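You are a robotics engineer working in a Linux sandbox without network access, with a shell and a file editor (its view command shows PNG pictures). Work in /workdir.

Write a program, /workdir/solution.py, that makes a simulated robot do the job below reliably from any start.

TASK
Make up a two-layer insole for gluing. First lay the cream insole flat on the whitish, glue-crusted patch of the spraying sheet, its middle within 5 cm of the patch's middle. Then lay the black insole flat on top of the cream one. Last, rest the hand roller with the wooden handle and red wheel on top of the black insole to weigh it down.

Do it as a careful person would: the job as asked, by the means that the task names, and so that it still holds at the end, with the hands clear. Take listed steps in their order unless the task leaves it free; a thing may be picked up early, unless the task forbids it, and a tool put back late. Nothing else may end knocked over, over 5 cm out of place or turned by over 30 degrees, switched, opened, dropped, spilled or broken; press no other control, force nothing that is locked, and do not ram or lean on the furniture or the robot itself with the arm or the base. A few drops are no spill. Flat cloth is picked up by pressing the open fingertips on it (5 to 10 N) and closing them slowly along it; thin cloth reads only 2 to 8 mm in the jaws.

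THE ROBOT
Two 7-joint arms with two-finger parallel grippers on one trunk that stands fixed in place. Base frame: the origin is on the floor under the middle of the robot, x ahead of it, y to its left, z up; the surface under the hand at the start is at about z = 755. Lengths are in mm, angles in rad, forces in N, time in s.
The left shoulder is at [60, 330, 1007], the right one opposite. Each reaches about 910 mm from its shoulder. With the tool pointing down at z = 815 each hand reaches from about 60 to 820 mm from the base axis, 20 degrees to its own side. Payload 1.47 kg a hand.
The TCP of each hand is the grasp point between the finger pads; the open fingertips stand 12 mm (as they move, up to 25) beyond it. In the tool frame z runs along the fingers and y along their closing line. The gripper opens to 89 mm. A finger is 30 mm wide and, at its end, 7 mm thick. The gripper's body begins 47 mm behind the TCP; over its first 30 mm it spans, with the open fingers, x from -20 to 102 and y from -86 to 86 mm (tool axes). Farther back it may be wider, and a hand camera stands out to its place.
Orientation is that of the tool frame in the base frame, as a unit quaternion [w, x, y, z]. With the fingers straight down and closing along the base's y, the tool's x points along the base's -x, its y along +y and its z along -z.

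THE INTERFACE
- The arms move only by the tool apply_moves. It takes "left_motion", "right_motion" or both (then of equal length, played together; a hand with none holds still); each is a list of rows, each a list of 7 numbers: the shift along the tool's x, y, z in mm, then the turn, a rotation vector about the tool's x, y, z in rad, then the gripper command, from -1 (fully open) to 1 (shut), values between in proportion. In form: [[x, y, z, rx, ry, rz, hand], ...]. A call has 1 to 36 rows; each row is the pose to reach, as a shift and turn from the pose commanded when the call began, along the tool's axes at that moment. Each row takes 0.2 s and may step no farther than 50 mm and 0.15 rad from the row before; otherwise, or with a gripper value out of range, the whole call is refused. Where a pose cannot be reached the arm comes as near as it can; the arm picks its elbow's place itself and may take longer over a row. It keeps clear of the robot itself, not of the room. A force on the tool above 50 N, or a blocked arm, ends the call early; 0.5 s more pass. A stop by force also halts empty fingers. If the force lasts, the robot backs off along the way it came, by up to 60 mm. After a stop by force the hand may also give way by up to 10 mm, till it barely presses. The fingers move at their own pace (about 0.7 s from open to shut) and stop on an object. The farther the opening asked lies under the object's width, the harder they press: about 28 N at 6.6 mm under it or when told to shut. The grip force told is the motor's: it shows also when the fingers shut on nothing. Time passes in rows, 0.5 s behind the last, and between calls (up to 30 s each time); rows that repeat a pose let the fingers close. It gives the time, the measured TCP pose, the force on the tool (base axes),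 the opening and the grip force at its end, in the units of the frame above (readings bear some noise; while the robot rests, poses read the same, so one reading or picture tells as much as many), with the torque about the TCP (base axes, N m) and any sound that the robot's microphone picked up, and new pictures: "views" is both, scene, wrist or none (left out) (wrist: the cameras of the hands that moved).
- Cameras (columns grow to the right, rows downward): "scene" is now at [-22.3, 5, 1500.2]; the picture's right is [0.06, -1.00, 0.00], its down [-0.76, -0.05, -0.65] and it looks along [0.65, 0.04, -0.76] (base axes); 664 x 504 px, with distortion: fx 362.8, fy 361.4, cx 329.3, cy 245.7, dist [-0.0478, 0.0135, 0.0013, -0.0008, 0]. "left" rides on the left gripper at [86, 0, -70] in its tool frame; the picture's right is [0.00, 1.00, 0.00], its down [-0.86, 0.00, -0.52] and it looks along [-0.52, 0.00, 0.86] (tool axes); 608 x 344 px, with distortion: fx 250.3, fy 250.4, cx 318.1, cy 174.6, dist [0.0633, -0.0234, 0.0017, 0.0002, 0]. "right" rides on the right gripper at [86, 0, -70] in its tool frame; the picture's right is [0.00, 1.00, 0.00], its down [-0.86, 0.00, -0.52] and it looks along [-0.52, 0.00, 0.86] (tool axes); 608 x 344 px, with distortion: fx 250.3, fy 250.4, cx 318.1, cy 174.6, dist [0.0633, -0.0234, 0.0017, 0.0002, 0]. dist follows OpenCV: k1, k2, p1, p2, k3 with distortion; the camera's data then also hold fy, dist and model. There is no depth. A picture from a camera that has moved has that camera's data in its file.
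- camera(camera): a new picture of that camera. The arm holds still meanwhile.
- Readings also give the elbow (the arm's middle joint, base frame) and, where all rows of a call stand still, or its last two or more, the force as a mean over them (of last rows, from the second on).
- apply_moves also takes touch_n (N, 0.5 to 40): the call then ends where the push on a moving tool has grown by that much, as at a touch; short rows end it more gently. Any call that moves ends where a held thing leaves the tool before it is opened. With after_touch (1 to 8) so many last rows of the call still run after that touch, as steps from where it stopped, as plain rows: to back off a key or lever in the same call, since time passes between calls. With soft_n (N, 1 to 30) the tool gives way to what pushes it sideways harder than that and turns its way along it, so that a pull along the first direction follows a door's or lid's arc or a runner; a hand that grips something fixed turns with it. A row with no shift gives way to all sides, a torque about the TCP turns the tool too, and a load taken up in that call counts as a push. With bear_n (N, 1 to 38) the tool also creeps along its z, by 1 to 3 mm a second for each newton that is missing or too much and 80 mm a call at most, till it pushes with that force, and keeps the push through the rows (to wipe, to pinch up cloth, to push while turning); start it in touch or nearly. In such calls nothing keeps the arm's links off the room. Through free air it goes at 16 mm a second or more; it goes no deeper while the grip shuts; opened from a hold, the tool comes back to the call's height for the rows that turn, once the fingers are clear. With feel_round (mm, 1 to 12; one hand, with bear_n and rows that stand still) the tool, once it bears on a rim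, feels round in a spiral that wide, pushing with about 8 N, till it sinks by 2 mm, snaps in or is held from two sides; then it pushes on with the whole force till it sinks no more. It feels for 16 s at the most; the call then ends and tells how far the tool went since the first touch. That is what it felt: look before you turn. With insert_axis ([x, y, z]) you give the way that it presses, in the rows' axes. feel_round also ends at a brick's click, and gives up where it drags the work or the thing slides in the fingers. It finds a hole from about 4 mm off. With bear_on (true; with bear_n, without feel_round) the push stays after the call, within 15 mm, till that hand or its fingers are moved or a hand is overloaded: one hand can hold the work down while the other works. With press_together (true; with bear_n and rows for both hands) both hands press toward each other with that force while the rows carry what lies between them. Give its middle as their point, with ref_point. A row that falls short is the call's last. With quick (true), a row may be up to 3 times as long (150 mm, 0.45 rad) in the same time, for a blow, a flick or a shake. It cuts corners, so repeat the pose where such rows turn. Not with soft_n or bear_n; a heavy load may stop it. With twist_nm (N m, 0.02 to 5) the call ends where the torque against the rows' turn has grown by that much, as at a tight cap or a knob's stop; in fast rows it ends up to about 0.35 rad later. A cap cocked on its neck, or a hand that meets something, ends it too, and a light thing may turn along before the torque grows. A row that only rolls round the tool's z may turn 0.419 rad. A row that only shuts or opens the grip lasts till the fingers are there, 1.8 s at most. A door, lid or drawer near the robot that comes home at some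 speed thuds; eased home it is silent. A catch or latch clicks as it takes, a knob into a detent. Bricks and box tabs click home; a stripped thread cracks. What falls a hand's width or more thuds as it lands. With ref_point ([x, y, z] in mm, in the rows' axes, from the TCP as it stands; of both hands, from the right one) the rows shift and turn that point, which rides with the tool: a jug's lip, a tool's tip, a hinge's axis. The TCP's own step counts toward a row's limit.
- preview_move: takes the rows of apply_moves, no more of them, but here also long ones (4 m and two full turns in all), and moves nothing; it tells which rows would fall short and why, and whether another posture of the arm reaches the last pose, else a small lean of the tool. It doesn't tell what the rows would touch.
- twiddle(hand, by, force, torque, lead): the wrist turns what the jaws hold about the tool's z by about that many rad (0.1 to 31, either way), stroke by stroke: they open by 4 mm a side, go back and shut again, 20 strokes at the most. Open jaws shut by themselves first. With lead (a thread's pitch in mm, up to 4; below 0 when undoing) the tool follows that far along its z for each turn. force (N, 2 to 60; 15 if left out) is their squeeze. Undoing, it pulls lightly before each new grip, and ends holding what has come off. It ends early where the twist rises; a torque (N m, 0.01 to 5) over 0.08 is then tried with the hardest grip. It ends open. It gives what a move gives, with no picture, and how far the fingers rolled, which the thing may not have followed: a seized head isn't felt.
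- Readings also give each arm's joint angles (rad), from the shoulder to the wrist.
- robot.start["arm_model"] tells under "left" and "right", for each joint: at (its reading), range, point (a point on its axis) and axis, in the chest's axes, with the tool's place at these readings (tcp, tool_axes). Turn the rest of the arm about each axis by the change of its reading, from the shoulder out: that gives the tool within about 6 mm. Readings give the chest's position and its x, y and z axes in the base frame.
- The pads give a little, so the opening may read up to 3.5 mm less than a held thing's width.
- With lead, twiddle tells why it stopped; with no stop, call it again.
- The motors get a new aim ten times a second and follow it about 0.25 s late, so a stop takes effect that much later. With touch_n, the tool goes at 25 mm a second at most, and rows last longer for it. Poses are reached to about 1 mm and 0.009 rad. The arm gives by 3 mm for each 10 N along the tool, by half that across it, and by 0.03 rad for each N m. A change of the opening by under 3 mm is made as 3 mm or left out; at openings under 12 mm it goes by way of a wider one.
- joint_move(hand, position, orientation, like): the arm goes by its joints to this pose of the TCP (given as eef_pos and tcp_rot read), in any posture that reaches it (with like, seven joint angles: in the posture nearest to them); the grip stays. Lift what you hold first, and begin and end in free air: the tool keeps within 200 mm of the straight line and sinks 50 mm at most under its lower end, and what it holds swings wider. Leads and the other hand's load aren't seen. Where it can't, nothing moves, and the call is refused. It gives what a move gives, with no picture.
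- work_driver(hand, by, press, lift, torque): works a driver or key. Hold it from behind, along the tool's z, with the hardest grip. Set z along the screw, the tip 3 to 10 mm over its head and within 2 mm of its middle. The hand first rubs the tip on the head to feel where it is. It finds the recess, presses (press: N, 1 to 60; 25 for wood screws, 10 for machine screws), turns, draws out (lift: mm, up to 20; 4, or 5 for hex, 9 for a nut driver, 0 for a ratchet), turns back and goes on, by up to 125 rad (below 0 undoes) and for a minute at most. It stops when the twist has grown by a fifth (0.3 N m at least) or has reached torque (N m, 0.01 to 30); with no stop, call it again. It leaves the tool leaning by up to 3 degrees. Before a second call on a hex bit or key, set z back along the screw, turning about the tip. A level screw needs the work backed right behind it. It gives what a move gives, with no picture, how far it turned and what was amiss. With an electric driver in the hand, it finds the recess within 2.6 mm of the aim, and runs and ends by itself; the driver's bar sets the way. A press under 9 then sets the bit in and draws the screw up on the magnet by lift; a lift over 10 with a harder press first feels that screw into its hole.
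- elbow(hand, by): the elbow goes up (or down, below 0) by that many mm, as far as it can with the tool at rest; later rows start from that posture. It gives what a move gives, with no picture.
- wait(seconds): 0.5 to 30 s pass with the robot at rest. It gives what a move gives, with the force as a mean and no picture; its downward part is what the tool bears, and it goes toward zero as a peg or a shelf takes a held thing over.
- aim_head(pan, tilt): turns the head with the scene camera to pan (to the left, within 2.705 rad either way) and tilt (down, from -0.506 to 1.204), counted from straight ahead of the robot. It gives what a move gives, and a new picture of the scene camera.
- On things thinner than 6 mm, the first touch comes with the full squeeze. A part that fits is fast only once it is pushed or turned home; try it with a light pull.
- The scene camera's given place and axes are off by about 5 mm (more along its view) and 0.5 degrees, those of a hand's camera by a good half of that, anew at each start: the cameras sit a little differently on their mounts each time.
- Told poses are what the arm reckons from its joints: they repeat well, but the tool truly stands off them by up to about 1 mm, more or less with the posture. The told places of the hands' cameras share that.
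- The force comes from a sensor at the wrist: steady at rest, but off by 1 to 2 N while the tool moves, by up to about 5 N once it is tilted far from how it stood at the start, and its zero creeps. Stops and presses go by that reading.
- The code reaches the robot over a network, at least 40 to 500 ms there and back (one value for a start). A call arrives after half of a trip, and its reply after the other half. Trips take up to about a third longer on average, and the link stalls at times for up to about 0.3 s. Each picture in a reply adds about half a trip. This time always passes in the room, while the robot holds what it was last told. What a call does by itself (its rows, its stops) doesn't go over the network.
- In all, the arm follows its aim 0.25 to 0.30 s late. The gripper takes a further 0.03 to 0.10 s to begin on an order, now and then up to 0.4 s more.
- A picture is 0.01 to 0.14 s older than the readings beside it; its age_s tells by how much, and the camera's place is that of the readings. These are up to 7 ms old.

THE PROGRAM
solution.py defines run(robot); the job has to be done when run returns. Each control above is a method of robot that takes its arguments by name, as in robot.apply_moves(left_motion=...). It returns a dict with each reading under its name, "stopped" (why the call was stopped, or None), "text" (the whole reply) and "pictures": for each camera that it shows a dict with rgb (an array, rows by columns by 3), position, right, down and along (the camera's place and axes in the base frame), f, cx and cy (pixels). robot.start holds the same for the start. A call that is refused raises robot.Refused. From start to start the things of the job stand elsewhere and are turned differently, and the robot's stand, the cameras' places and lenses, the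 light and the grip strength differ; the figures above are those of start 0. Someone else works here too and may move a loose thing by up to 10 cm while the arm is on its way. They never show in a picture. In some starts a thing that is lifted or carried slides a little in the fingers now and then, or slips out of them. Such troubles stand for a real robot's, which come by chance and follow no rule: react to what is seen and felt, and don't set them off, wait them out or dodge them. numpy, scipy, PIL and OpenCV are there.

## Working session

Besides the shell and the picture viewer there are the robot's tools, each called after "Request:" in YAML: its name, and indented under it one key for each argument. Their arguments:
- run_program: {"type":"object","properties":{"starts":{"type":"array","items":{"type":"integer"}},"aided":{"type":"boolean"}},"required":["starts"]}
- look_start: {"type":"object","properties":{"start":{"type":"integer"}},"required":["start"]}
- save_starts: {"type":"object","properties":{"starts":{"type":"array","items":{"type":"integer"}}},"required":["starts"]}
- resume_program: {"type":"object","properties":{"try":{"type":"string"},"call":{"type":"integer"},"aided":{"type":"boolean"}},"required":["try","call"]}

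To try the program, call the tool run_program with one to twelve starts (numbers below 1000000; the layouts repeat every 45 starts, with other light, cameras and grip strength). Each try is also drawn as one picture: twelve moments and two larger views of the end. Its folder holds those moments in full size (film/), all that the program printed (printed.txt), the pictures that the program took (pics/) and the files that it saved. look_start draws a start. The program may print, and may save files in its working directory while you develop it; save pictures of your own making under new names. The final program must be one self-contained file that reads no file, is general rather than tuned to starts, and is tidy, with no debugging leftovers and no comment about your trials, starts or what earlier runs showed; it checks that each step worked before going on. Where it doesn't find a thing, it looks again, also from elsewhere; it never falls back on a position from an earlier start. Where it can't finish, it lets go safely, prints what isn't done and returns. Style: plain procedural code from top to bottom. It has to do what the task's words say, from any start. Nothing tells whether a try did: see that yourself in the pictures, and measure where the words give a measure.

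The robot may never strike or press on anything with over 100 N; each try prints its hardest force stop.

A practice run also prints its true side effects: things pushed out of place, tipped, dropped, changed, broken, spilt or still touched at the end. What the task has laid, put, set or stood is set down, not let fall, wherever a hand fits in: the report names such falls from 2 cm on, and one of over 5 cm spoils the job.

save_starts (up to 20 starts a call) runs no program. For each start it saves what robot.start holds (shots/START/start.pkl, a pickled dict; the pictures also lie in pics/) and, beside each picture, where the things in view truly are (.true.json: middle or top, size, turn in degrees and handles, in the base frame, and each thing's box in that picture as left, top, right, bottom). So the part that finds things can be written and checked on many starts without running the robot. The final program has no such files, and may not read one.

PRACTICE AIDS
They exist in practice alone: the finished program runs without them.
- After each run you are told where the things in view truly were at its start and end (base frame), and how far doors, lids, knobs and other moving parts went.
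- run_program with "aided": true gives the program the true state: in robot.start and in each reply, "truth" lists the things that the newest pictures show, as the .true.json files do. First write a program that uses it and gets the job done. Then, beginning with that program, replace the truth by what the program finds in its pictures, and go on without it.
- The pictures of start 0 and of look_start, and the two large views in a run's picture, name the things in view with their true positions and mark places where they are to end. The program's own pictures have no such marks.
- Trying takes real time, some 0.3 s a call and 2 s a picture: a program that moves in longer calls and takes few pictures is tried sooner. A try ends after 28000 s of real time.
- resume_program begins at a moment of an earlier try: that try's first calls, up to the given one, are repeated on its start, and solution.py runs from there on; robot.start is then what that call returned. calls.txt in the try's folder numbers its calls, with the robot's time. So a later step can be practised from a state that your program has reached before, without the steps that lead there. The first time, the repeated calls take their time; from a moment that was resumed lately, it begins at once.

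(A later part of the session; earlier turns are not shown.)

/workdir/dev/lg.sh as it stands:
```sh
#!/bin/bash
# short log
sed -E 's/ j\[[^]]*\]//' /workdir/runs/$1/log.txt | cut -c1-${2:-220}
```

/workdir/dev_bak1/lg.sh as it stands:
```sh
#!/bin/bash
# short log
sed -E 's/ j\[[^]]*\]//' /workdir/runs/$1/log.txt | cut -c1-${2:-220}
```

Request:
run_program:
  starts: [46,48,7,65,67,72,54,71,53,66]
  aided: true

```text
start 46: the program ran to its end; ended at 259 s after 125 calls; force stops 0; side effects: none; picture: runs/012_start46/film.png
truly, at the start (base frame, mm): medium foam insole middle [696.0, 276.0, 755.0], turned -179.0 degrees; spraying sheet top [785.0, 85.0, 755.0], turned -90.0 degrees; large black foam insole middle [704.0, 602.0, 758.0], turned 56.0 degrees; hand roller middle [328.0, 232.0, 763.0], turned -5.0 degrees; spray width knob middle [527.0, 12.0, 765.0], turned to 180.0 degrees (shut 0.0, open 180.0); glue flow knob middle [527.0, -11.0, 765.0], turned to 360.0 degrees (shut 0.0, open 360.0); glue spray gun middle [618.0, -28.0, 771.0], turned 21.0 degrees; spray gun trigger middle [624.0, -26.0, 771.0], turned to -0.0 degrees (shut 0.0, open 16.0); roller wheel middle [405.0, 224.0, 769.0], turned to -0.0 degrees (shut 0.0, open 360.0); crumpled film scrap middle [718.0, -159.0, 755.0]; rubber band middle [784.0, -78.0, 756.0], turned -75.0 degrees; rubber band middle [827.0, -81.0, 756.0], turned -75.0 degrees
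truly, at the end (base frame, mm): medium foam insole middle [775.0, 102.0, 756.0], turned 164.0 degrees; spraying sheet top [785.0, 85.0, 755.0], turned -90.0 degrees; large black foam insole middle [774.0, 103.0, 759.0], turned 165.0 degrees; hand roller middle [794.0, 94.0, 774.0], turned 162.0 degrees; roller wheel middle [721.0, 119.0, 780.0], turned to 1.3 degrees (shut 0.0, open 360.0); spray gun trigger middle [624.0, -26.0, 771.0], turned to -0.0 degrees (shut 0.0, open 16.0); glue spray gun middle [618.0, -28.0, 771.0], turned 21.0 degrees; rubber band middle [784.0, -78.0, 756.0], turned -75.0 degrees; rubber band middle [827.0, -81.0, 756.0], turned -75.0 degrees; spray width knob middle [527.0, 12.0, 765.0], turned to 180.0 degrees (shut 0.0, open 180.0); glue flow knob middle [527.0, -11.0, 765.0], turned to 360.0 degrees (shut 0.0, open 360.0); crumpled film scrap middle [718.0, -159.0, 755.0]; blue air hose middle [591.0, -549.0, 797.0]; spray can middle [1121.0, 83.0, 835.0], turned -102.0 degrees; small bottle middle [1122.0, 134.0, 813.0], turned -90.0 degrees; dusty bag of rags middle [1085.0, -41.0, 794.0], turned -98.0 degrees
truly, parts that move: spray width knob turns from 0 (shut) to 180 (open) degrees: 180 at the start, 180 to 180 on the way, 180 at the end; glue flow knob turns from 0 (shut) to 360 (open) degrees: 360 at the start, 360 to 360 on the way, 360 at the end; spray gun trigger turns from 0 (shut) to 16 (open) degrees: -0 at the start, -0 to -0 on the way, -0 at the end; roller wheel turns from 0 (shut) to 360 (open) degrees: -0 at the start, -0 to 1.3 on the way, 1.3 at the end
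Done: the cream insole lies on the patch, the black one on it, the roller on top.

start 48: the program ran to its end; ended at 283 s after 129 calls; force stops 0; side effects: none; picture: runs/012_start48/film.png
truly, at the start (base frame, mm): medium foam insole middle [696.0, 226.0, 755.0], turned -179.0 degrees; spraying sheet top [785.0, 35.0, 755.0], turned -90.0 degrees; large black foam insole middle [587.0, 539.0, 758.0], turned 19.0 degrees; hand roller middle [384.0, 1.0, 763.0], turned -68.0 degrees; spray width knob middle [527.0, -38.0, 765.0], turned to 180.0 degrees (shut 0.0, open 180.0); roller wheel middle [412.0, -71.0, 769.0], turned to -0.0 degrees (shut 0.0, open 360.0); glue flow knob middle [527.0, -61.0, 765.0], turned to 360.0 degrees (shut 0.0, open 360.0); glue spray gun middle [618.0, -77.0, 771.0], turned 21.0 degrees; spray gun trigger middle [624.0, -76.0, 771.0], turned to -0.0 degrees (shut 0.0, open 16.0); crumpled film scrap middle [718.0, -209.0, 755.0]; rubber band middle [784.0, -128.0, 756.0], turned -75.0 degrees
truly, at the end (base frame, mm): medium foam insole middle [773.0, 55.0, 756.0], turned 159.0 degrees; spraying sheet top [785.0, 35.0, 755.0], turned -90.0 degrees; large black foam insole middle [772.0, 55.0, 759.0], turned 160.0 degrees; hand roller middle [790.0, 44.0, 774.0], turned 157.0 degrees; roller wheel middle [720.0, 75.0, 779.0], turned to 8.0 degrees (shut 0.0, open 360.0); spray gun trigger middle [624.0, -76.0, 771.0], turned to -0.0 degrees (shut 0.0, open 16.0); glue spray gun middle [618.0, -77.0, 771.0], turned 21.0 degrees; rubber band middle [784.0, -128.0, 756.0], turned -75.0 degrees; spray width knob middle [527.0, -38.0, 765.0], turned to 180.0 degrees (shut 0.0, open 180.0);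 rubber band middle [827.0, -131.0, 756.0], turned -75.0 degrees; glue flow knob middle [527.0, -61.0, 765.0], turned to 360.0 degrees (shut 0.0, open 360.0); crumpled film scrap middle [718.0, -209.0, 755.0]; blue air hose middle [591.0, -599.0, 797.0]; spray can button middle [1121.0, 33.0, 924.0], slid to -0.0 (shut 0.0, open 3.0); spray can middle [1121.0, 33.0, 835.0], turned -102.0 degrees; dusty bag of rags middle [1085.0, -91.0, 794.0], turned -98.0 degrees
truly, parts that move: spray width knob turns from 0 (shut) to 180 (open) degrees: 180 at the start, 180 to 180 on the way, 180 at the end; roller wheel turns from 0 (shut) to 360 (open) degrees: -0 at the start, -0 to 10.4 on the way, 8 at the end; glue flow knob turns from 0 (shut) to 360 (open) degrees: 360 at the start, 360 to 360 on the way, 360 at the end; spray gun trigger turns from 0 (shut) to 16 (open) degrees: -0 at the start, -0 to -0 on the way, -0 at the end; spray can button slides from 0 (shut) to 3 (open) mm: -0 at the start, -0 to -0 on the way, -0 at the end
Done: the cream insole lies on the patch, the black one on it, the roller on top.

start 7: the program ran to its end; ended at 198 s after 84 calls; force stops 0; side effects: none; picture: runs/012_start7/film.png
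truly, at the start (base frame, mm): medium foam insole middle [696.0, 326.0, 755.0], turned -179.0 degrees; spraying sheet top [785.0, 135.0, 755.0], turned -90.0 degrees; large black foam insole middle [631.0, 524.0, 758.0], turned -34.0 degrees; hand roller middle [409.0, 150.0, 763.0], turned 109.0 degrees; glue flow knob middle [527.0, 39.0, 765.0], turned to 360.0 degrees (shut 0.0, open 360.0); spray width knob middle [527.0, 62.0, 765.0], turned to 180.0 degrees (shut 0.0, open 180.0); glue spray gun middle [618.0, 22.0, 771.0], turned 21.0 degrees; spray gun trigger middle [624.0, 24.0, 771.0], turned to -0.0 degrees (shut 0.0, open 16.0); roller wheel middle [384.0, 223.0, 769.0], turned to -0.0 degrees (shut 0.0, open 360.0); crumpled film scrap middle [718.0, -109.0, 755.0]; rubber band middle [784.0, -28.0, 756.0], turned -75.0 degrees; rubber band middle [827.0, -31.0, 756.0], turned -75.0 degrees
truly, at the end (base frame, mm): medium foam insole middle [772.0, 154.0, 756.0], turned 168.0 degrees; spraying sheet top [785.0, 135.0, 755.0], turned -90.0 degrees; large black foam insole middle [771.0, 157.0, 759.0], turned 170.0 degrees; hand roller middle [789.0, 152.0, 774.0], turned 165.0 degrees; roller wheel middle [714.0, 172.0, 780.0], turned to -0.5 degrees (shut 0.0, open 360.0); spray gun trigger middle [624.0, 24.0, 771.0], turned to -0.0 degrees (shut 0.0, open 16.0); glue spray gun middle [618.0, 22.0, 771.0], turned 21.0 degrees; rubber band middle [784.0, -28.0, 756.0], turned -75.0 degrees; spray width knob middle [527.0, 62.0, 765.0], turned to 180.0 degrees (shut 0.0, open 180.0); rubber band middle [827.0, -31.0, 756.0], turned -75.0 degrees; glue flow knob middle [527.0, 39.0, 765.0], turned to 360.0 degrees (shut 0.0, open 360.0); crumpled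 film scrap middle [718.0, -109.0, 755.0]; blue air hose middle [591.0, -499.0, 797.0]; lid middle [1122.0, 184.0, 866.0], turned -90.0 degrees; spray can middle [1121.0, 133.0, 835.0], turned -102.0 degrees; small bottle middle [1122.0, 184.0, 813.0], turned -90.0 degrees
truly, parts that move: glue flow knob turns from 0 (shut) to 360 (open) degrees: 360 at the start, 360 to 360 on the way, 360 at the end; spray width knob turns from 0 (shut) to 180 (open) degrees: 180 at the start, 180 to 180 on the way, 180 at the end; spray gun trigger turns from 0 (shut) to 16 (open) degrees: -0 at the start, -0 to -0 on the way, -0 at the end; roller wheel turns from 0 (shut) to 360 (open) degrees: -0 at the start, -0.8 to 1.5 on the way, -0.5 at the end
Done: the cream insole lies on the patch, the black one on it, the roller on top.

start 65: the program ran to its end; ended at 261 s after 122 calls; force stops 0; side effects: none; picture: runs/012_start65/film.png
truly, at the start (base frame, mm): medium foam insole middle [696.0, 326.0, 755.0], turned -179.0 degrees; spraying sheet top [785.0, 135.0, 755.0], turned -90.0 degrees; large black foam insole middle [640.0, 526.0, 758.0], turned -64.0 degrees; hand roller middle [271.0, 228.0, 763.0], turned 83.0 degrees; glue flow knob middle [527.0, 39.0, 765.0], turned to 360.0 degrees (shut 0.0, open 360.0); spray width knob middle [527.0, 62.0, 765.0], turned to 180.0 degrees (shut 0.0, open 180.0); glue spray gun middle [618.0, 22.0, 771.0], turned 21.0 degrees; spray gun trigger middle [624.0, 24.0, 771.0], turned to -0.0 degrees (shut 0.0, open 16.0); roller wheel middle [282.0, 305.0, 769.0], turned to -0.0 degrees (shut 0.0, open 360.0); crumpled film scrap middle [718.0, -109.0, 755.0]; rubber band middle [784.0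, -28.0, 756.0], turned -75.0 degrees
truly, at the end (base frame, mm): medium foam insole middle [776.0, 147.0, 756.0], turned 166.0 degrees; spraying sheet top [785.0, 135.0, 755.0], turned -90.0 degrees; large black foam insole middle [777.0, 146.0, 759.0], turned 167.0 degrees; hand roller middle [795.0, 135.0, 774.0], turned 163.0 degrees; roller wheel middle [721.0, 158.0, 780.0], turned to 18.7 degrees (shut 0.0, open 360.0); spray gun trigger middle [624.0, 24.0, 771.0], turned to -0.0 degrees (shut 0.0, open 16.0); glue spray gun middle [618.0, 22.0, 771.0], turned 21.0 degrees; rubber band middle [784.0, -28.0, 756.0], turned -75.0 degrees; rubber band middle [827.0, -31.0, 756.0], turned -75.0 degrees; spray width knob middle [527.0, 62.0, 765.0], turned to 180.0 degrees (shut 0.0, open 180.0); glue flow knob middle [527.0, 39.0, 765.0], turned to 360.0 degrees (shut 0.0, open 360.0); crumpled film scrap middle [718.0, -109.0, 755.0]; blue air hose middle [591.0, -499.0, 797.0]; lid middle [1122.0, 184.0, 866.0], turned -90.0 degrees; spray can middle [1121.0, 133.0, 835.0], turned -102.0 degrees; dusty bag of rags middle [1085.0, 9.0, 794.0], turned -98.0 degrees
truly, parts that move: glue flow knob turns from 0 (shut) to 360 (open) degrees: 360 at the start, 360 to 360 on the way, 360 at the end; spray width knob turns from 0 (shut) to 180 (open) degrees: 180 at the start, 180 to 180 on the way, 180 at the end; spray gun trigger turns from 0 (shut) to 16 (open) degrees: -0 at the start, -0 to -0 on the way, -0 at the end; roller wheel turns from 0 (shut) to 360 (open) degrees: -0 at the start, -0 to 18.7 on the way, 18.7 at the end; extractor fan blades turns from 0 (shut) to 360 (open) degrees: 0 at the start, 0 to 0 on the way, 0 at the end
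Setback with the roller: stopped in row 3 (left hand): the held thing left the tool; the commanded pose is now the measured one
Done: the cream insole lies on the patch, the black one on it, the roller on top.

start 67: the program ran to its end; ended at 1052 s after 303 calls; force stops 0; side effects: hand roller on the floor; picture: runs/012_start67/film.png
truly, at the start (base frame, mm): medium foam insole middle [696.0, 276.0, 755.0], turned -179.0 degrees; spraying sheet top [785.0, 85.0, 755.0], turned -90.0 degrees; large black foam insole middle [646.0, 555.0, 758.0], turned 144.0 degrees; hand roller middle [344.0, 246.0, 763.0], turned 127.0 degrees; spray width knob middle [527.0, 12.0, 765.0], turned to 180.0 degrees (shut 0.0, open 180.0); glue flow knob middle [527.0, -11.0, 765.0], turned to 360.0 degrees (shut 0.0, open 360.0); glue spray gun middle [618.0, -27.0, 771.0], turned 21.0 degrees; spray gun trigger middle [624.0, -26.0, 771.0], turned to -0.0 degrees (shut 0.0, open 16.0); roller wheel middle [299.0, 308.0, 769.0], turned to -0.0 degrees (shut 0.0, open 360.0); crumpled film scrap middle [718.0, -159.0, 755.0]; rubber band middle [784.0, -78.0, 756.0], turned -75.0 degrees
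truly, at the end (base frame, mm): spraying sheet top [785.0, 85.0, 755.0], turned -90.0 degrees; large black foam insole middle [773.0, 99.0, 759.0], turned 161.0 degrees; spray width knob middle [527.0, 12.0, 765.0], turned to 180.0 degrees (shut 0.0, open 180.0); glue flow knob middle [527.0, -11.0, 765.0], turned to 360.0 degrees (shut 0.0, open 360.0); glue spray gun middle [618.0, -27.0, 771.0], turned 21.0 degrees; spray gun trigger middle [624.0, -26.0, 771.0], turned to -0.0 degrees (shut 0.0, open 16.0); crumpled film scrap middle [718.0, -159.0, 755.0]; blue air hose middle [591.0, -549.0, 797.0]; blue crate lid middle [658.0, -395.0, 757.0], turned -90.0 degrees
truly, parts that move: spray width knob turns from 0 (shut) to 180 (open) degrees: 180 at the start, 180 to 180 on the way, 180 at the end; glue flow knob turns from 0 (shut) to 360 (open) degrees: 360 at the start, 360 to 360 on the way, 360 at the end; spray gun trigger turns from 0 (shut) to 16 (open) degrees: -0 at the start, -0 to -0 on the way, -0 at the end; roller wheel turns from 0 (shut) to 360 (open) degrees: -0 at the start, -2.8 to 97.8 on the way, 97.8 at the end
Setback with the roller: the fingers hold nothing
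Setback with the roller: stopped in row 3 (left hand): the held thing left the tool; the commanded pose is now the measured one
Setback with the roller: something is in the way of the fingers
Setback with the roller: something is in the way of the fingers
Trouble: not found: roller
Trouble: not found: roller
Trouble: not found: roller
Trouble: not found: roller
Not done: the roller is not in its place.

start 72: the program ran to its end; ended at 243 s after 128 calls; force stops 0; side effects: none; picture: runs/012_start72/film.png
truly, at the start (base frame, mm): medium foam insole middle [696.0, 276.0, 755.0], turned -179.0 degrees; spraying sheet top [785.0, 85.0, 755.0], turned -90.0 degrees; large black foam insole middle [680.0, 447.0, 758.0], turned -177.0 degrees; hand roller middle [328.0, 248.0, 763.0], turned -171.0 degrees; spray width knob middle [527.0, 12.0, 765.0], turned to 180.0 degrees (shut 0.0, open 180.0); glue flow knob middle [527.0, -11.0, 765.0], turned to 360.0 degrees (shut 0.0, open 360.0); glue spray gun middle [618.0, -28.0, 771.0], turned 21.0 degrees; spray gun trigger middle [624.0, -26.0, 771.0], turned to -0.0 degrees (shut 0.0, open 16.0); crumpled film scrap middle [718.0, -159.0, 755.0]; roller wheel middle [252.0, 237.0, 769.0], turned to -0.0 degrees (shut 0.0, open 360.0); rubber band middle [784.0, -78.0, 756.0], turned -75.0 degrees; rubber band middle [827.0, -81.0, 756.0], turned -75.0 degrees; yellow glue hose middle [769.0, -356.0, 901.0]
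truly, at the end (base frame, mm): medium foam insole middle [775.0, 103.0, 756.0], turned 168.0 degrees; spraying sheet top [785.0, 85.0, 755.0], turned -90.0 degrees; large black foam insole middle [775.0, 105.0, 759.0], turned 169.0 degrees; hand roller middle [793.0, 96.0, 774.0], turned 165.0 degrees; roller wheel middle [719.0, 117.0, 780.0], turned to 14.7 degrees (shut 0.0, open 360.0); spray gun trigger middle [624.0, -26.0, 771.0], turned to -0.0 degrees (shut 0.0, open 16.0); glue spray gun middle [618.0, -28.0, 771.0], turned 21.0 degrees; rubber band middle [784.0, -78.0, 756.0], turned -75.0 degrees; spray width knob middle [527.0, 12.0, 765.0], turned to 180.0 degrees (shut 0.0, open 180.0); rubber band middle [827.0, -81.0, 756.0], turned -75.0 degrees; glue flow knob middle [527.0, -11.0, 765.0], turned to 360.0 degrees (shut 0.0, open 360.0); crumpled film scrap middle [718.0, -159.0, 755.0]; blue air hose middle [591.0, -549.0, 797.0]; spray can button middle [1121.0, 83.0, 924.0], slid to -0.0 (shut 0.0, open 3.0); lid middle [1122.0, 134.0, 866.0], turned -90.0 degrees; spray can middle [1121.0, 83.0, 835.0], turned -102.0 degrees
truly, parts that move: spray width knob turns from 0 (shut) to 180 (open) degrees: 180 at the start, 180 to 180 on the way, 180 at the end; glue flow knob turns from 0 (shut) to 360 (open) degrees: 360 at the start, 360 to 360 on the way, 360 at the end; spray gun trigger turns from 0 (shut) to 16 (open) degrees: -0 at the start, -0 to -0 on the way, -0 at the end; roller wheel turns from 0 (shut) to 360 (open) degrees: -0 at the start, -0 to 14.7 on the way, 14.7 at the end; spray can button slides from 0 (shut) to 3 (open) mm: -0 at the start, -0 to -0 on the way, -0 at the end
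Setback with the roller: something is in the way of the fingers
Setback with the roller: the fingers hold nothing
Done: the cream insole lies on the patch, the black one on it, the roller on top.

start 54: the program ran to its end; ended at 330 s after 144 calls; force stops 0; side effects: none; picture: runs/012_start54/film.png
truly, at the start (base frame, mm): medium foam insole middle [746.0, 226.0, 755.0], turned -179.0 degrees; spraying sheet top [835.0, 35.0, 755.0], turned -90.0 degrees; large black foam insole middle [831.0, 375.0, 758.0], turned -140.0 degrees; hand roller middle [397.0, 34.0, 763.0], turned -121.0 degrees; roller wheel middle [356.0, -32.0, 769.0], turned to -0.0 degrees (shut 0.0, open 360.0); glue flow knob middle [577.0, -61.0, 765.0], turned to 360.0 degrees (shut 0.0, open 360.0); spray width knob middle [577.0, -38.0, 765.0], turned to 180.0 degrees (shut 0.0, open 180.0); glue spray gun middle [668.0, -77.0, 771.0], turned 21.0 degrees; spray gun trigger middle [674.0, -76.0, 771.0], turned to -0.0 degrees (shut 0.0, open 16.0); crumpled film scrap middle [768.0, -209.0, 755.0]
truly, at the end (base frame, mm): spraying sheet top [835.0, 35.0, 755.0], turned -90.0 degrees; large black foam insole middle [822.0, 56.0, 759.0], turned 163.0 degrees; hand roller middle [844.0, 46.0, 774.0], turned 160.0 degrees; roller wheel middle [771.0, 73.0, 779.0], turned to -9.0 degrees (shut 0.0, open 360.0); spray gun trigger middle [674.0, -76.0, 771.0], turned to -0.0 degrees (shut 0.0, open 16.0); glue spray gun middle [668.0, -77.0, 771.0], turned 21.0 degrees; rubber band middle [834.0, -128.0, 756.0], turned -75.0 degrees; spray width knob middle [577.0, -38.0, 765.0], turned to 180.0 degrees (shut 0.0, open 180.0); rubber band middle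 [877.0, -131.0, 756.0], turned -75.0 degrees; glue flow knob middle [577.0, -61.0, 765.0], turned to 360.0 degrees (shut 0.0, open 360.0); crumpled film scrap middle [768.0, -209.0, 755.0]; spray can middle [1171.0, 33.0, 835.0], turned -102.0 degrees; dusty bag of rags middle [1135.0, -91.0, 794.0], turned -98.0 degrees; blue air hose middle [641.0, -599.0, 797.0]
truly, parts that move: roller wheel turns from 0 (shut) to 360 (open) degrees: -0 at the start, -9.2 to 1.8 on the way, -9 at the end; glue flow knob turns from 0 (shut) to 360 (open) degrees: 360 at the start, 360 to 360 on the way, 360 at the end; spray width knob turns from 0 (shut) to 180 (open) degrees: 180 at the start, 180 to 180 on the way, 180 at the end; spray gun trigger turns from 0 (shut) to 16 (open) degrees: -0 at the start, -0 to -0 on the way, -0 at the end
Setback with the cream insole: stopped in row 7 (left hand): the held thing left the tool; the commanded pose is now the measured one
Setback with the black insole: the hand fell short of its pose
Could not rise: the hand fell short of its pose
Done: the cream insole lies on the patch, the black one on it, the roller on top.

start 71: the program ran to its end; ended at 236 s after 99 calls; force stops 0; side effects: none; picture: runs/012_start71/film.png
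truly, at the start (base frame, mm): medium foam insole middle [746.0, 276.0, 755.0], turned -179.0 degrees; spraying sheet top [835.0, 85.0, 755.0], turned -90.0 degrees; large black foam insole middle [866.0, 654.0, 758.0], turned 148.0 degrees; hand roller middle [305.0, 228.0, 763.0], turned -81.0 degrees; spray width knob middle [577.0, 11.0, 765.0], turned to 180.0 degrees (shut 0.0, open 180.0); glue flow knob middle [577.0, -11.0, 765.0], turned to 360.0 degrees (shut 0.0, open 360.0); roller wheel middle [317.0, 152.0, 769.0], turned to -0.0 degrees (shut 0.0, open 360.0); glue spray gun middle [668.0, -28.0, 771.0], turned 21.0 degrees; spray gun trigger middle [674.0, -26.0, 771.0], turned to -0.0 degrees (shut 0.0, open 16.0)
truly, at the end (base frame, mm): medium foam insole middle [824.0, 100.0, 756.0], turned 164.0 degrees; spraying sheet top [835.0, 85.0, 755.0], turned -90.0 degrees; large black foam insole middle [825.0, 100.0, 759.0], turned 165.0 degrees; hand roller middle [842.0, 90.0, 774.0], turned 162.0 degrees; roller wheel middle [769.0, 115.0, 780.0], turned to 0.3 degrees (shut 0.0, open 360.0); spray gun trigger middle [674.0, -26.0, 771.0], turned to -0.0 degrees (shut 0.0, open 16.0); glue spray gun middle [668.0, -28.0, 771.0], turned 21.0 degrees; rubber band middle [834.0, -78.0, 756.0], turned -75.0 degrees; spray width knob middle [577.0, 11.0, 765.0], turned to 180.0 degrees (shut 0.0, open 180.0); rubber band middle [877.0, -81.0, 756.0], turned -75.0 degrees; glue flow knob middle [577.0, -11.0, 765.0], turned to 360.0 degrees (shut 0.0, open 360.0); crumpled film scrap middle [768.0, -159.0, 755.0]; blue air hose middle [641.0, -549.0, 797.0]; spray can middle [1171.0, 83.0, 835.0], turned -102.0 degrees; dusty bag of rags middle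 [1135.0, -41.0, 794.0], turned -98.0 degrees
truly, parts that move: spray width knob turns from 0 (shut) to 180 (open) degrees: 180 at the start, 180 to 180 on the way, 180 at the end; glue flow knob turns from 0 (shut) to 360 (open) degrees: 360 at the start, 360 to 360 on the way, 360 at the end; roller wheel turns from 0 (shut) to 360 (open) degrees: -0 at the start, -0.2 to 0.5 on the way, 0.3 at the end; spray gun trigger turns from 0 (shut) to 16 (open) degrees: -0 at the start, -0 to -0 on the way, -0 at the end
Done: the cream insole lies on the patch, the black one on it, the roller on top.

start 53: the program ran to its end; ended at 219 s after 104 calls; force stops 0; side effects: none; picture: runs/012_start53/film.png
truly, at the start (base frame, mm): medium foam insole middle [746.0, 326.0, 755.0], turned -179.0 degrees; spraying sheet top [835.0, 135.0, 755.0], turned -90.0 degrees; large black foam insole middle [834.0, 527.0, 758.0], turned 79.0 degrees; hand roller middle [410.0, 323.0, 763.0], turned -116.0 degrees; glue flow knob middle [577.0, 39.0, 765.0], turned to 360.0 degrees (shut 0.0, open 360.0); spray width knob middle [577.0, 61.0, 765.0], turned to 180.0 degrees (shut 0.0, open 180.0); roller wheel middle [375.0, 254.0, 769.0], turned to -0.0 degrees (shut 0.0, open 360.0); glue spray gun middle [668.0, 22.0, 771.0], turned 21.0 degrees; spray gun trigger middle [674.0, 24.0, 771.0], turned to -0.0 degrees (shut 0.0, open 16.0); crumpled film scrap middle [768.0, -109.0, 755.0]
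truly, at the end (base frame, mm): medium foam insole middle [824.0, 152.0, 756.0], turned 169.0 degrees; spraying sheet top [835.0, 135.0, 755.0], turned -90.0 degrees; large black foam insole middle [825.0, 152.0, 759.0], turned 171.0 degrees; hand roller middle [845.0, 145.0, 774.0], turned 167.0 degrees; roller wheel middle [770.0, 163.0, 780.0], turned to 0.7 degrees (shut 0.0, open 360.0); spray gun trigger middle [674.0, 24.0, 771.0], turned to -0.0 degrees (shut 0.0, open 16.0); glue spray gun middle [668.0, 22.0, 771.0], turned 21.0 degrees; rubber band middle [834.0, -28.0, 756.0], turned -75.0 degrees; rubber band middle [877.0, -31.0, 756.0], turned -75.0 degrees; spray width knob middle [577.0, 61.0, 765.0], turned to 180.0 degrees (shut 0.0, open 180.0); glue flow knob middle [577.0, 39.0, 765.0], turned to 360.0 degrees (shut 0.0, open 360.0); crumpled film scrap middle [768.0, -109.0, 755.0]; lid middle [1172.0, 184.0, 866.0], turned -90.0 degrees; blue air hose middle [641.0, -499.0, 797.0]; spray can middle [1171.0, 133.0, 835.0], turned -102.0 degrees; dusty bag of rags middle [1135.0, 9.0, 794.0], turned -98.0 degrees
truly, parts that move: glue flow knob turns from 0 (shut) to 360 (open) degrees: 360 at the start, 360 to 360 on the way, 360 at the end; spray width knob turns from 0 (shut) to 180 (open) degrees: 180 at the start, 180 to 180 on the way, 180 at the end; roller wheel turns from 0 (shut) to 360 (open) degrees: -0 at the start, -2.3 to 0.7 on the way, 0.7 at the end; spray gun trigger turns from 0 (shut) to 16 (open) degrees: -0 at the start, -0 to -0 on the way, -0 at the end
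Done: the cream insole lies on the patch, the black one on it, the roller on top.

start 66: the program ran to its end; ended at 231 s after 104 calls; force stops 0; side effects: none; picture: runs/012_start66/film.png
truly, at the start (base frame, mm): medium foam insole middle [696.0, 326.0, 755.0], turned -179.0 degrees; spraying sheet top [785.0, 135.0, 755.0], turned -90.0 degrees; large black foam insole middle [740.0, 557.0, 758.0], turned -29.0 degrees; hand roller middle [317.0, 93.0, 763.0], turned 43.0 degrees; glue flow knob middle [527.0, 39.0, 765.0], turned to 360.0 degrees (shut 0.0, open 360.0); spray width knob middle [527.0, 62.0, 765.0], turned to 180.0 degrees (shut 0.0, open 180.0); glue spray gun middle [618.0, 22.0, 771.0], turned 21.0 degrees; roller wheel middle [374.0, 145.0, 769.0], turned to -0.0 degrees (shut 0.0, open 360.0); spray gun trigger middle [624.0, 24.0, 771.0], turned to -0.0 degrees (shut 0.0, open 16.0); crumpled film scrap middle [718.0, -109.0, 755.0]; rubber band middle [784.0, -28.0, 756.0], turned -75.0 degrees; rubber band middle [827.0, -31.0, 756.0], turned -75.0 degrees
truly, at the end (base frame, mm): medium foam insole middle [771.0, 152.0, 756.0], turned 169.0 degrees; spraying sheet top [785.0, 135.0, 755.0], turned -90.0 degrees; large black foam insole middle [768.0, 154.0, 759.0], turned 172.0 degrees; hand roller middle [787.0, 148.0, 774.0], turned 168.0 degrees; roller wheel middle [711.0, 165.0, 780.0], turned to -1.1 degrees (shut 0.0, open 360.0); spray gun trigger middle [624.0, 24.0, 771.0], turned to -0.0 degrees (shut 0.0, open 16.0); glue spray gun middle [618.0, 22.0, 771.0], turned 21.0 degrees; rubber band middle [784.0, -28.0, 756.0], turned -75.0 degrees; spray width knob middle [527.0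, 62.0, 765.0], turned to 180.0 degrees (shut 0.0, open 180.0); rubber band middle [827.0, -31.0, 756.0], turned -75.0 degrees; glue flow knob middle [527.0, 39.0, 765.0], turned to 360.0 degrees (shut 0.0, open 360.0); crumpled film scrap middle [718.0, -109.0, 755.0]; blue air hose middle [591.0, -499.0, 797.0]; spray can button middle [1121.0, 133.0, 924.0], slid to -0.0 (shut 0.0, open 3.0); lid middle [1122.0, 184.0, 866.0], turned -90.0 degrees; spray can middle [1121.0, 133.0, 835.0], turned -102.0 degrees
truly, parts that move: glue flow knob turns from 0 (shut) to 360 (open) degrees: 360 at the start, 360 to 360 on the way, 360 at the end; spray width knob turns from 0 (shut) to 180 (open) degrees: 180 at the start, 180 to 180 on the way, 180 at the end; roller wheel turns from 0 (shut) to 360 (open) degrees: -0 at the start, -1.8 to -0 on the way, -1.1 at the end; spray gun trigger turns from 0 (shut) to 16 (open) degrees: -0 at the start, -0 to -0 on the way, -0 at the end; spray can button slides from 0 (shut) to 3 (open) mm: -0 at the start, -0 to -0 on the way, -0 at the end
Done: the cream insole lies on the patch, the black one on it, the roller on top.
```

```bash
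cd /workdir/dev; ./lg.sh 012_start67 230 | awk '/CARRY_OVER.*} roller/{f=1} f' | sed -E 's/\| (cream|black) [^|]*//g; s/F\[[^]]*\]//' | head -120
```

```text
CARRY_OVER  {roller:(341.0,245.7,2.20) black:(768.6,97.9,2.81) cream:(769.4,100.3,2.82)} roller (460.0,201.8,2.83) (73.0,0.00,3.14,61.0,-0.20)
    #60 apply n31 t158 [291.0, 311.7, 842.7]  gap 82.0 0.1N  
    #61 PIC  | roller [344.0, 246.0, 763.0] 2.22 t0 [750.0, 777.0]
   confirm roller -> (338.6,251.1,2.21) err (-5.4,5.1,-0.1) q0.62 s0.67
    #62 apply n3 t160 [287.1, 319.6, 802.6]  gap 82.0 0.1N  
    #63 PIC  | roller [344.0, 246.0, 763.0] 2.22 t0 [750.0, 777.0]
   confirm roller -> (338.7,250.2,2.20) err (-5.3,4.2,-0.9) q0.55 s0.65
    #64 apply n3 t163 [290.3, 319.4, 786.8]  gap 82.0 0.1N  
    #65 apply n15 t166 [289.9, 319.1, 770.7]  gap 82.0 0.0N stopped in row 10 (left hand): the force on the tool changed by as muc 
   touch_down  -> 753.11  
    #66 apply n4 t168 [286.6, 317.8, 786.3]  gap 82.0 0.1N  
    #67 apply n14 t171 [288.4, 318.1, 770.9]  gap 82.0 0.6N stopped in row 10 (left hand): the force on the tool changed by as muc 
   touch_down  -> 753.33  
    #68 apply n2 t172 [287.8, 318.1, 774.3]  gap 82.0 0.1N  
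   stand_fingers  -> (295.7,309.1,750.2,5.34,-0.20,-0.00)  
    #69 apply n2 t174 [289.8, 318.4, 772.0]  gap 82.0 0.0N  
    #70 PIC  | roller [344.0, 246.0, 763.0] 2.22 t0 [750.0, 777.0]
   confirm roller -> (338.2,249.2,2.13) err (-5.8,3.2,-4.7) q0.47 s0.62
    #71 apply n12 t178 [288.8, 317.5, 778.8]  gap 46.8 0.3N  
  !! carry_over the fingers hold nothing
LET_GO 
RELEASE  (294.7,309.0,754.7,-0.94,-0.21,-0.01)
    #72 apply n10 t181 [288.2, 318.5, 774.2]  gap 77.3 0.0N  
    #73 apply n4 t183 [288.2, 318.1, 844.2]  gap 77.3 0.1N  
LOOK  (294.8,308.9,825.0,-0.94,-0.20,-0.00) 300
    #74 apply n18 t188 [306.3, 307.2, 971.6]  gap 88.8 0.1N  
    #75 PIC  | roller [344.0, 245.0, 763.0] 2.22 t0 [750.0, 777.0]
   detect roller -> (341.0,244.1,2.24) err (-3.0,-0.9,1.2) 
OPEN_STEP {roller:(341.0,244.1,2.24) black:(768.6,97.9,2.81) cream:(769.4,100.3,2.82)} {goal:(770.1,102.4,2.83) cream:(684.6,247.3) black:(648.8,554.2) roller:(460.0,201.8)}
CARRY_OVER  {roller:(341.0,244.1,2.24) black:(768.6,97.9,2.81) cream:(769.4,100.3,2.82)} roller (460.0,201.8,2.83) (31.0,0.00,3.14,21.0,-0.20)
    #76 apply n18 t194 [315.6, 275.8, 850.8]  gap 41.7 0.0N  
    #77 PIC  | roller [344.0, 245.0, 763.0] 2.22 t0 [750.0, 777.0]
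   confirm roller -> (340.9,247.5,2.22) err (-3.1,2.5,0.0) q0.74 s0.82
    #78 apply n3 t196 [316.5, 280.8, 811.5]  gap 41.7 0.1N  
    #79 PIC  | roller [344.0, 245.0, 763.0] 2.22 t0 [750.0, 777.0]
   confirm roller -> (339.0,250.3,2.21) err (-5.0,5.3,-0.3) q0.81 s0.58
    #80 apply n3 t198 [319.3, 282.2, 799.3]  gap 42.8 2.4N  
    #81 apply n17 t200 [318.3, 283.1, 799.0]  gap 43.1 3.8N stopped in row 2 (left hand): the force on the tool changed by as much 
   touch_down  -> 772.93  
    #82 apply n3 t202 [314.6, 281.3, 796.9]  gap 44.0 18.1N stopped in row 3 (left hand): the held thing left the tool; the comman 
  !! stand_fingers stopped in row 3 (left hand): the held thing left the tool; the commanded pose is now the measured one
  !! carry_over stopped in row 3 (left hand): the held thing left the tool; the commanded pose is now the measured one
LET_GO 
RELEASE  (321.6,274.3,770.7,-0.93,-0.20,0.05)
    #83 apply n4 t203 [315.7, 281.7, 851.8]  gap 44.0 18.7N  
LOOK  (321.6,273.8,825.5,-0.93,-0.20,0.00) 300
    #84 apply n17 t208 [324.2, 273.6, 967.5]  gap 88.8 0.0N  
    #85 PIC  | roller [327.0, 264.0, 764.0] 2.20 t0 [750.0, 777.0]
   detect roller -> (323.9,264.3,2.21) err (-3.1,0.3,0.6) 
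OPEN_STEP {roller:(323.9,264.3,2.21) black:(768.6,97.9,2.81) cream:(769.4,100.3,2.82)} {goal:(770.1,102.4,2.83) cream:(684.6,247.3) black:(648.8,554.2) roller:(460.0,201.8)}
CARRY_OVER  {roller:(323.9,264.3,2.21) black:(768.6,97.9,2.81) cream:(769.4,100.3,2.82)} roller (460.0,201.8,2.83) (31.0,0.00,3.14,21.0,-0.20)
    #86 apply n17 t213 [299.5, 297.1, 851.7]  gap 41.7 0.0N  
    #87 PIC  | roller [327.0, 264.0, 764.0] 2.20 t0 [750.0, 777.0]
   confirm roller -> (323.9,266.7,2.19) err (-3.1,2.7,-0.6) q0.70 s0.82
    #88 apply n3 t216 [299.9, 300.6, 811.1]  gap 41.7 0.1N  
    #89 PIC  | roller [327.0, 264.0, 764.0] 2.20 t0 [750.0, 777.0]
   confirm roller -> (322.2,269.6,2.19) err (-4.8,5.6,-0.7) q0.83 s0.57
    #90 apply n3 t218 [303.0, 302.5, 799.9]  gap 42.3 2.5N  
    #91 apply n17 t220 [302.5, 302.8, 799.6]  gap 42.8 2.6N stopped in row 2 (left hand): the force on the tool changed by as much 
   touch_down  -> 773.36  
    #92 apply n3 t221 [300.1, 300.4, 798.7]  gap 42.8 3.8N  
    #93 apply n16 t223 [299.6, 300.9, 798.6]  gap 42.8 3.6N stopped in row 2 (left hand): the force on the tool changed by as much 
   touch_down  -> 772.52  
  !! stand_fingers something is in the way of the fingers
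  !! carry_over something is in the way of the fingers
LET_GO 
RELEASE  (306.9,294.2,772.5,-0.96,-0.19,0.08)
    #94 apply n5 t225 [301.1, 301.6, 851.4]  gap 41.7 0.1N  
LOOK  (306.6,293.8,825.3,-0.95,-0.19,-0.00) 300
    #95 apply n17 t229 [315.6, 293.0, 970.8]  gap 88.8 0.0N  
    #96 PIC  | roller [327.0, 265.0, 764.0] 2.20 t0 [750.0, 777.0]
   detect roller -> (323.4,264.4,2.22) err (-3.6,-0.6,1.2) 
OPEN_STEP {roller:(323.4,264.4,2.22) black:(768.6,97.9,2.81) cream:(769.4,100.3,2.82)} {goal:(770.1,102.4,2.83) cream:(684.6,247.3) black:(648.8,554.2) roller:(460.0,201.8)}
CARRY_OVER  {roller:(323.4,264.4,2.22) black:(768.6,97.9,2.81) cream:(769.4,100.3,2.82)} roller (460.0,201.8,2.83) (31.0,0.00,3.14,21.0,-0.20)
    #97 apply n17 t235 [299.2, 296.8, 850.5]  gap 42.0 0.0N  
    #98 PIC  | roller [327.0, 265.0, 764.0] 2.20 t0 [750.0, 777.0]
   confirm roller -> (321.3,270.0,2.20) err (-5.7,5.0,0.2) q0.70 s0.83
    #99 apply n3 t237 [296.8, 303.6, 811.5]  gap 42.0 0.2N  
    #100 PIC  | roller [327.0, 265.0, 764.0] 2.20 t0 [750.0, 777.0]
   confirm roller -> (321.9,269.9,2.19) err (-5.1,4.9,-0.3) q0.75 s0.57
    #101 apply n3 t240 [302.5, 302.8, 799.4]  gap 43.1 18.2N  
    #102 apply n17 t241 [302.5, 303.0, 799.9]  gap 42.8 26.8N stopped in row 2 (left hand): the force on the tool changed by as much 
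   touch_down  -> 773.64  
    #103 apply n3 t243 [298.0, 298.9, 800.1]  gap 44.0 16.7N  
    #104 apply n17 t245 [297.8, 299.2, 799.6]  gap 44.0 17.2N stopped in row 2 (left hand): the force on the tool changed by as much 
   touch_down  -> 773.45  
  !! stand_fingers something is in the way of the fingers
  !! carry_over something is in the way of the fingers
LET_GO 
RELEASE  (304.9,292.3,773.4,-0.95,-0.20,0.07)
    #105 apply n4 t247 [299.8, 299.8, 851.7]  gap 44.0 17.3N  
LOOK  (305.5,291.9,825.5,-0.95,-0.20,0.00) 300
    #106 apply n17 t251 [315.8, 291.5, 970.6]  gap 88.8 0.1N  SOUND
    #107 PIC  | roller [343.0, 337.0, 14.0] -1.64 t0 [0.0, 27.0]
   detect roller -> None  
LOOK  (852.9,84.7) 400
    #108 apply n27 t259 [788.1, 104.8, 1050.7]  gap 88.8 0.0N  
    #109 PIC  | roller [343.0, 337.0, 14.0] -1.64 t0 [0.0, 27.0]
   detect roller -> None  
   confirm black -> (769.5,98.5,2.81) err (-3.5,-0.5,-0.1) q0.96 s1.00
   confirm cream -> None  q0.62 s0.28
   detect cream -> None  
LOOK  (728.7,536.9) 400
    #110 apply n25 t269 [664.8, 518.4, 1050.2]  gap 88.8 0.1N  
    #111 PIC  | roller [343.0, 337.0, 14.0] -1.64 t0 [0.0, 27.0]
   detect roller -> None  
LOOK  (411.0,138.2) 400
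    #112 apply n29 t278 [351.3, 170.3, 1050.2]  gap 88.8 0.1N  
    #113 PIC  | roller [343.0, 337.0, 14.0] -1.64 t0 [0.0, 27.0]
   detect roller -> None  
LOOK  (706.8,265.1) 400
    #114 apply n18 t285 [639.1, 272.3, 1049.6]  gap 88.8 0.0N  
    #115 PIC  | roller [343.0, 337.0, 14.0] -1.64 t0 [0.0, 27.0]
   detect roller -> None  
   confirm black -> (768.0,99.3,2.81) err (-5.0,0.3,-0.1) q0.96 s1.00
   confirm cream -> None  q0.56 s0.33
   detect cream -> None  
LOOK  (885.9,412.9) 400
    #116 apply n13 t292 [819.1, 406.1, 1049.6]  gap 88.8 0.0N  
    #117 PIC  | roller [343.0, 337.0, 14.0] -1.64 t0 [0.0, 27.0]
```

```bash
cd /workdir/dev; ./lg.sh 012_start65 200 | awk '/CARRY_OVER.*} roller/{f=1} f' | sed -E 's/\| (cream|black) [^|]*//g; s/F\[[^]]*\]//; s/\{.*\}//' | head -28 | cut -c1-170; echo; grep -B12 -A8 'fell short' ../runs/012_start54/log.txt | sed -E 's/\| (cream|roller) [^|]*//g; s/F\[[^]]*\]//; s/\{.*\}//' | cut -c1-200
```

```text
CARRY_OVER   roller (467.0,226.2,2.39) (19.0,0.00,0.00,21.0,0.50)
    #62 apply n21 t142 [492.4, 204.7, 906.4]  gap 42.0 0.0N  
    #63 apply n21 t147 [278.7, 245.2, 854.1]  gap 42.0 0.1N  
    #64 PIC  | roller [271.0, 228.0, 763.0] 1.45 t0 [750.0, 777.0]
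   confirm roller -> (271.7,228.7,1.45) err (0.7,0.7,-0.1) q0.87 s0.97
    #65 apply n3 t149 [273.8, 249.1, 812.9]  gap 42.0 0.0N  
    #66 PIC  | roller [271.0, 228.0, 763.0] 1.45 t0 [750.0, 777.0]
   confirm roller -> (271.6,228.7,1.44) err (0.6,0.7,-0.3) q0.88 s0.82
    #67 apply n3 t150 [272.4, 250.2, 796.9]  gap 42.0 0.0N  
    #68 apply n14 t153 [273.0, 248.9, 779.7]  gap 42.0 0.1N stopped in row 11 (left hand): the force on the tool changed by as muc 
   touch_down  -> 751.70  
    #69 apply n4 t154 [275.6, 248.5, 797.7]  gap 41.6 0.0N  
    #70 apply n15 t157 [276.6, 250.1, 779.6]  gap 42.0 0.2N stopped in row 11 (left hand): the force on the tool changed by as muc 
   touch_down  -> 751.57  
    #71 apply n2 t158 [276.3, 250.1, 783.5]  gap 42.0 0.1N  
   stand_fingers  -> (274.0,247.6,749.9,1.44,0.50,-0.00)  
    #72 apply n2 t159 [274.2, 249.0, 782.0]  gap 42.0 0.1N  
    #73 PIC  | roller [271.0, 228.0, 763.0] 1.45 t0 [750.0, 777.0]
   confirm roller -> (272.5,232.2,1.45) err (1.5,4.2,0.2) q0.64 s0.75
    #74 apply n12 t162 [274.4, 248.6, 783.0]  gap 18.9 17.0N  
   carry_height  -> 777.00  
    #75 apply n3 t164 [274.8, 252.4, 805.9]  gap 6.6 0.0N stopped in row 3 (left hand): the held thing left the tool; the comman 
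  !! carry_over stopped in row 3 (left hand): the held thing left the tool; the commanded pose is now the measured one
LET_GO 
RELEASE  (274.7,251.1,776.9,1.46,0.50,-0.00)
    #76 apply n10 t166 [274.7, 252.5, 806.3]  gap 37.1 0.0N  
    #77 apply n3 t168 [274.9, 253.0, 853.3]  gap 37.1 0.1N  
LOOK  (274.8,251.4,824.8,1.46,0.50,-0.00) 300

    #66 apply n14 t155 [704.7, 520.1, 781.3]  gap 81.6 0.3N j[-1.007, 0.935, 0.717, 1.698, -2.44, 0.194, 1.724] stopped in row 6 (left hand): the force on the tool changed by as much 
   touch_down  -> 760.19  
    #67 apply n2 t156 [704.6, 520.3, 784.9]  gap 81.6 0.1N j[-1.005, 0.925, 0.714, 1.702, -2.429, 0.188, 1.719]  
   stand_fingers  -> (705.8,522.1,757.4,6.41,0.85,0.00)  
    #68 apply n3 t158 [704.5, 521.5, 778.9]  gap 81.6 0.0N j[-1.023, 0.962, 0.723, 1.676, -2.424, 0.154, 1.726]  
    #69 PIC  | black [659.0, 512.0, 758.0] -2.84 t0 [757.0, 760.0] 
   confirm black -> (664.2,513.2,3.42) err (5.2,1.2,-0.8) q0.97 s0.46
    #70 apply n10 t162 [700.5, 521.3, 783.1]  gap 57.3 12.5N j[-1.044, 0.953, 0.738, 1.693, -2.436, 0.15, 1.733]  
   carry_height  -> 771.00  
    #71 apply n2 t163 [701.3, 522.4, 792.9]  gap 56.8 11.6N j[-1.031, 0.922, 0.719, 1.693, -2.391, 0.126, 1.716]  
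    #72 apply n28 t170 [796.9, 233.6, 796.6]  gap 56.8 11.5N j[-0.068, 1.129, -0.047, 1.011, -1.998, -0.513, 1.676]  
    #73 apply n14 t172 [816.6, 168.8, 795.9]  gap 56.8 11.5N j[0.206, 1.422, -0.747, 0.524, -1.639, -0.744, 2.084]  
  !! carry_over the hand fell short of its pose
LET_GO 
    #74 apply n16 t175 [816.6, 169.3, 781.8]  gap 56.8 11.6N j[0.215, 1.443, -0.773, 0.552, -1.567, -0.735, 2.03] stopped in row 10 (left hand): the force on the tool changed by as muc 
   touch_down  -> 757.35  
RELEASE  (821.2,166.8,757.3,-0.50,0.85,0.00)
    #75 apply n10 t178 [817.3, 168.2, 779.1]  gap 82.9 0.0N j[0.222, 1.436, -0.761, 0.579, -1.552, -0.724, 1.995]  
    #76 apply n4 t179 [817.0, 167.2, 801.3]  gap 82.9 0.1N j[0.229, 1.414, -0.808, 0.557, -1.569, -0.759, 2.061]  
  !! release the hand fell short of its pose
LOOK  (818.1,166.7,780.4,-0.50,0.86,0.00) 300
UNTWIST 
    #77 apply n11 t184 [592.5, 330.1, 1050.5]  gap 88.8 0.0N j[0.625, 0.269, -1.126, 1.894, -1.902, -0.944, 1.52]  
    #78 joint n0 t188 [592.2, 330.4, 1050.6]  gap 88.8 0.0N j[0.012, -0.183, -0.012, 2.213, -0.003, 0.569, 0.009]  
    #79 apply n14 t192 [753.6, 179.0, 950.5]  gap 88.8 0.0N j[0.147, 0.51, 0.082, 1.604, -0.075, 0.515, 0.044]  
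    #80 PIC  | black [777.0, 186.0, 756.0] 2.81 t2 [752.0, 760.0] 
   detect black -> (779.9,185.1,2.81) err (2.9,-0.9,-0.2) 
   confirm cream -> (825.7,53.4,2.80) err (3.7,-4.6,0.5) q0.76 s0.94
```

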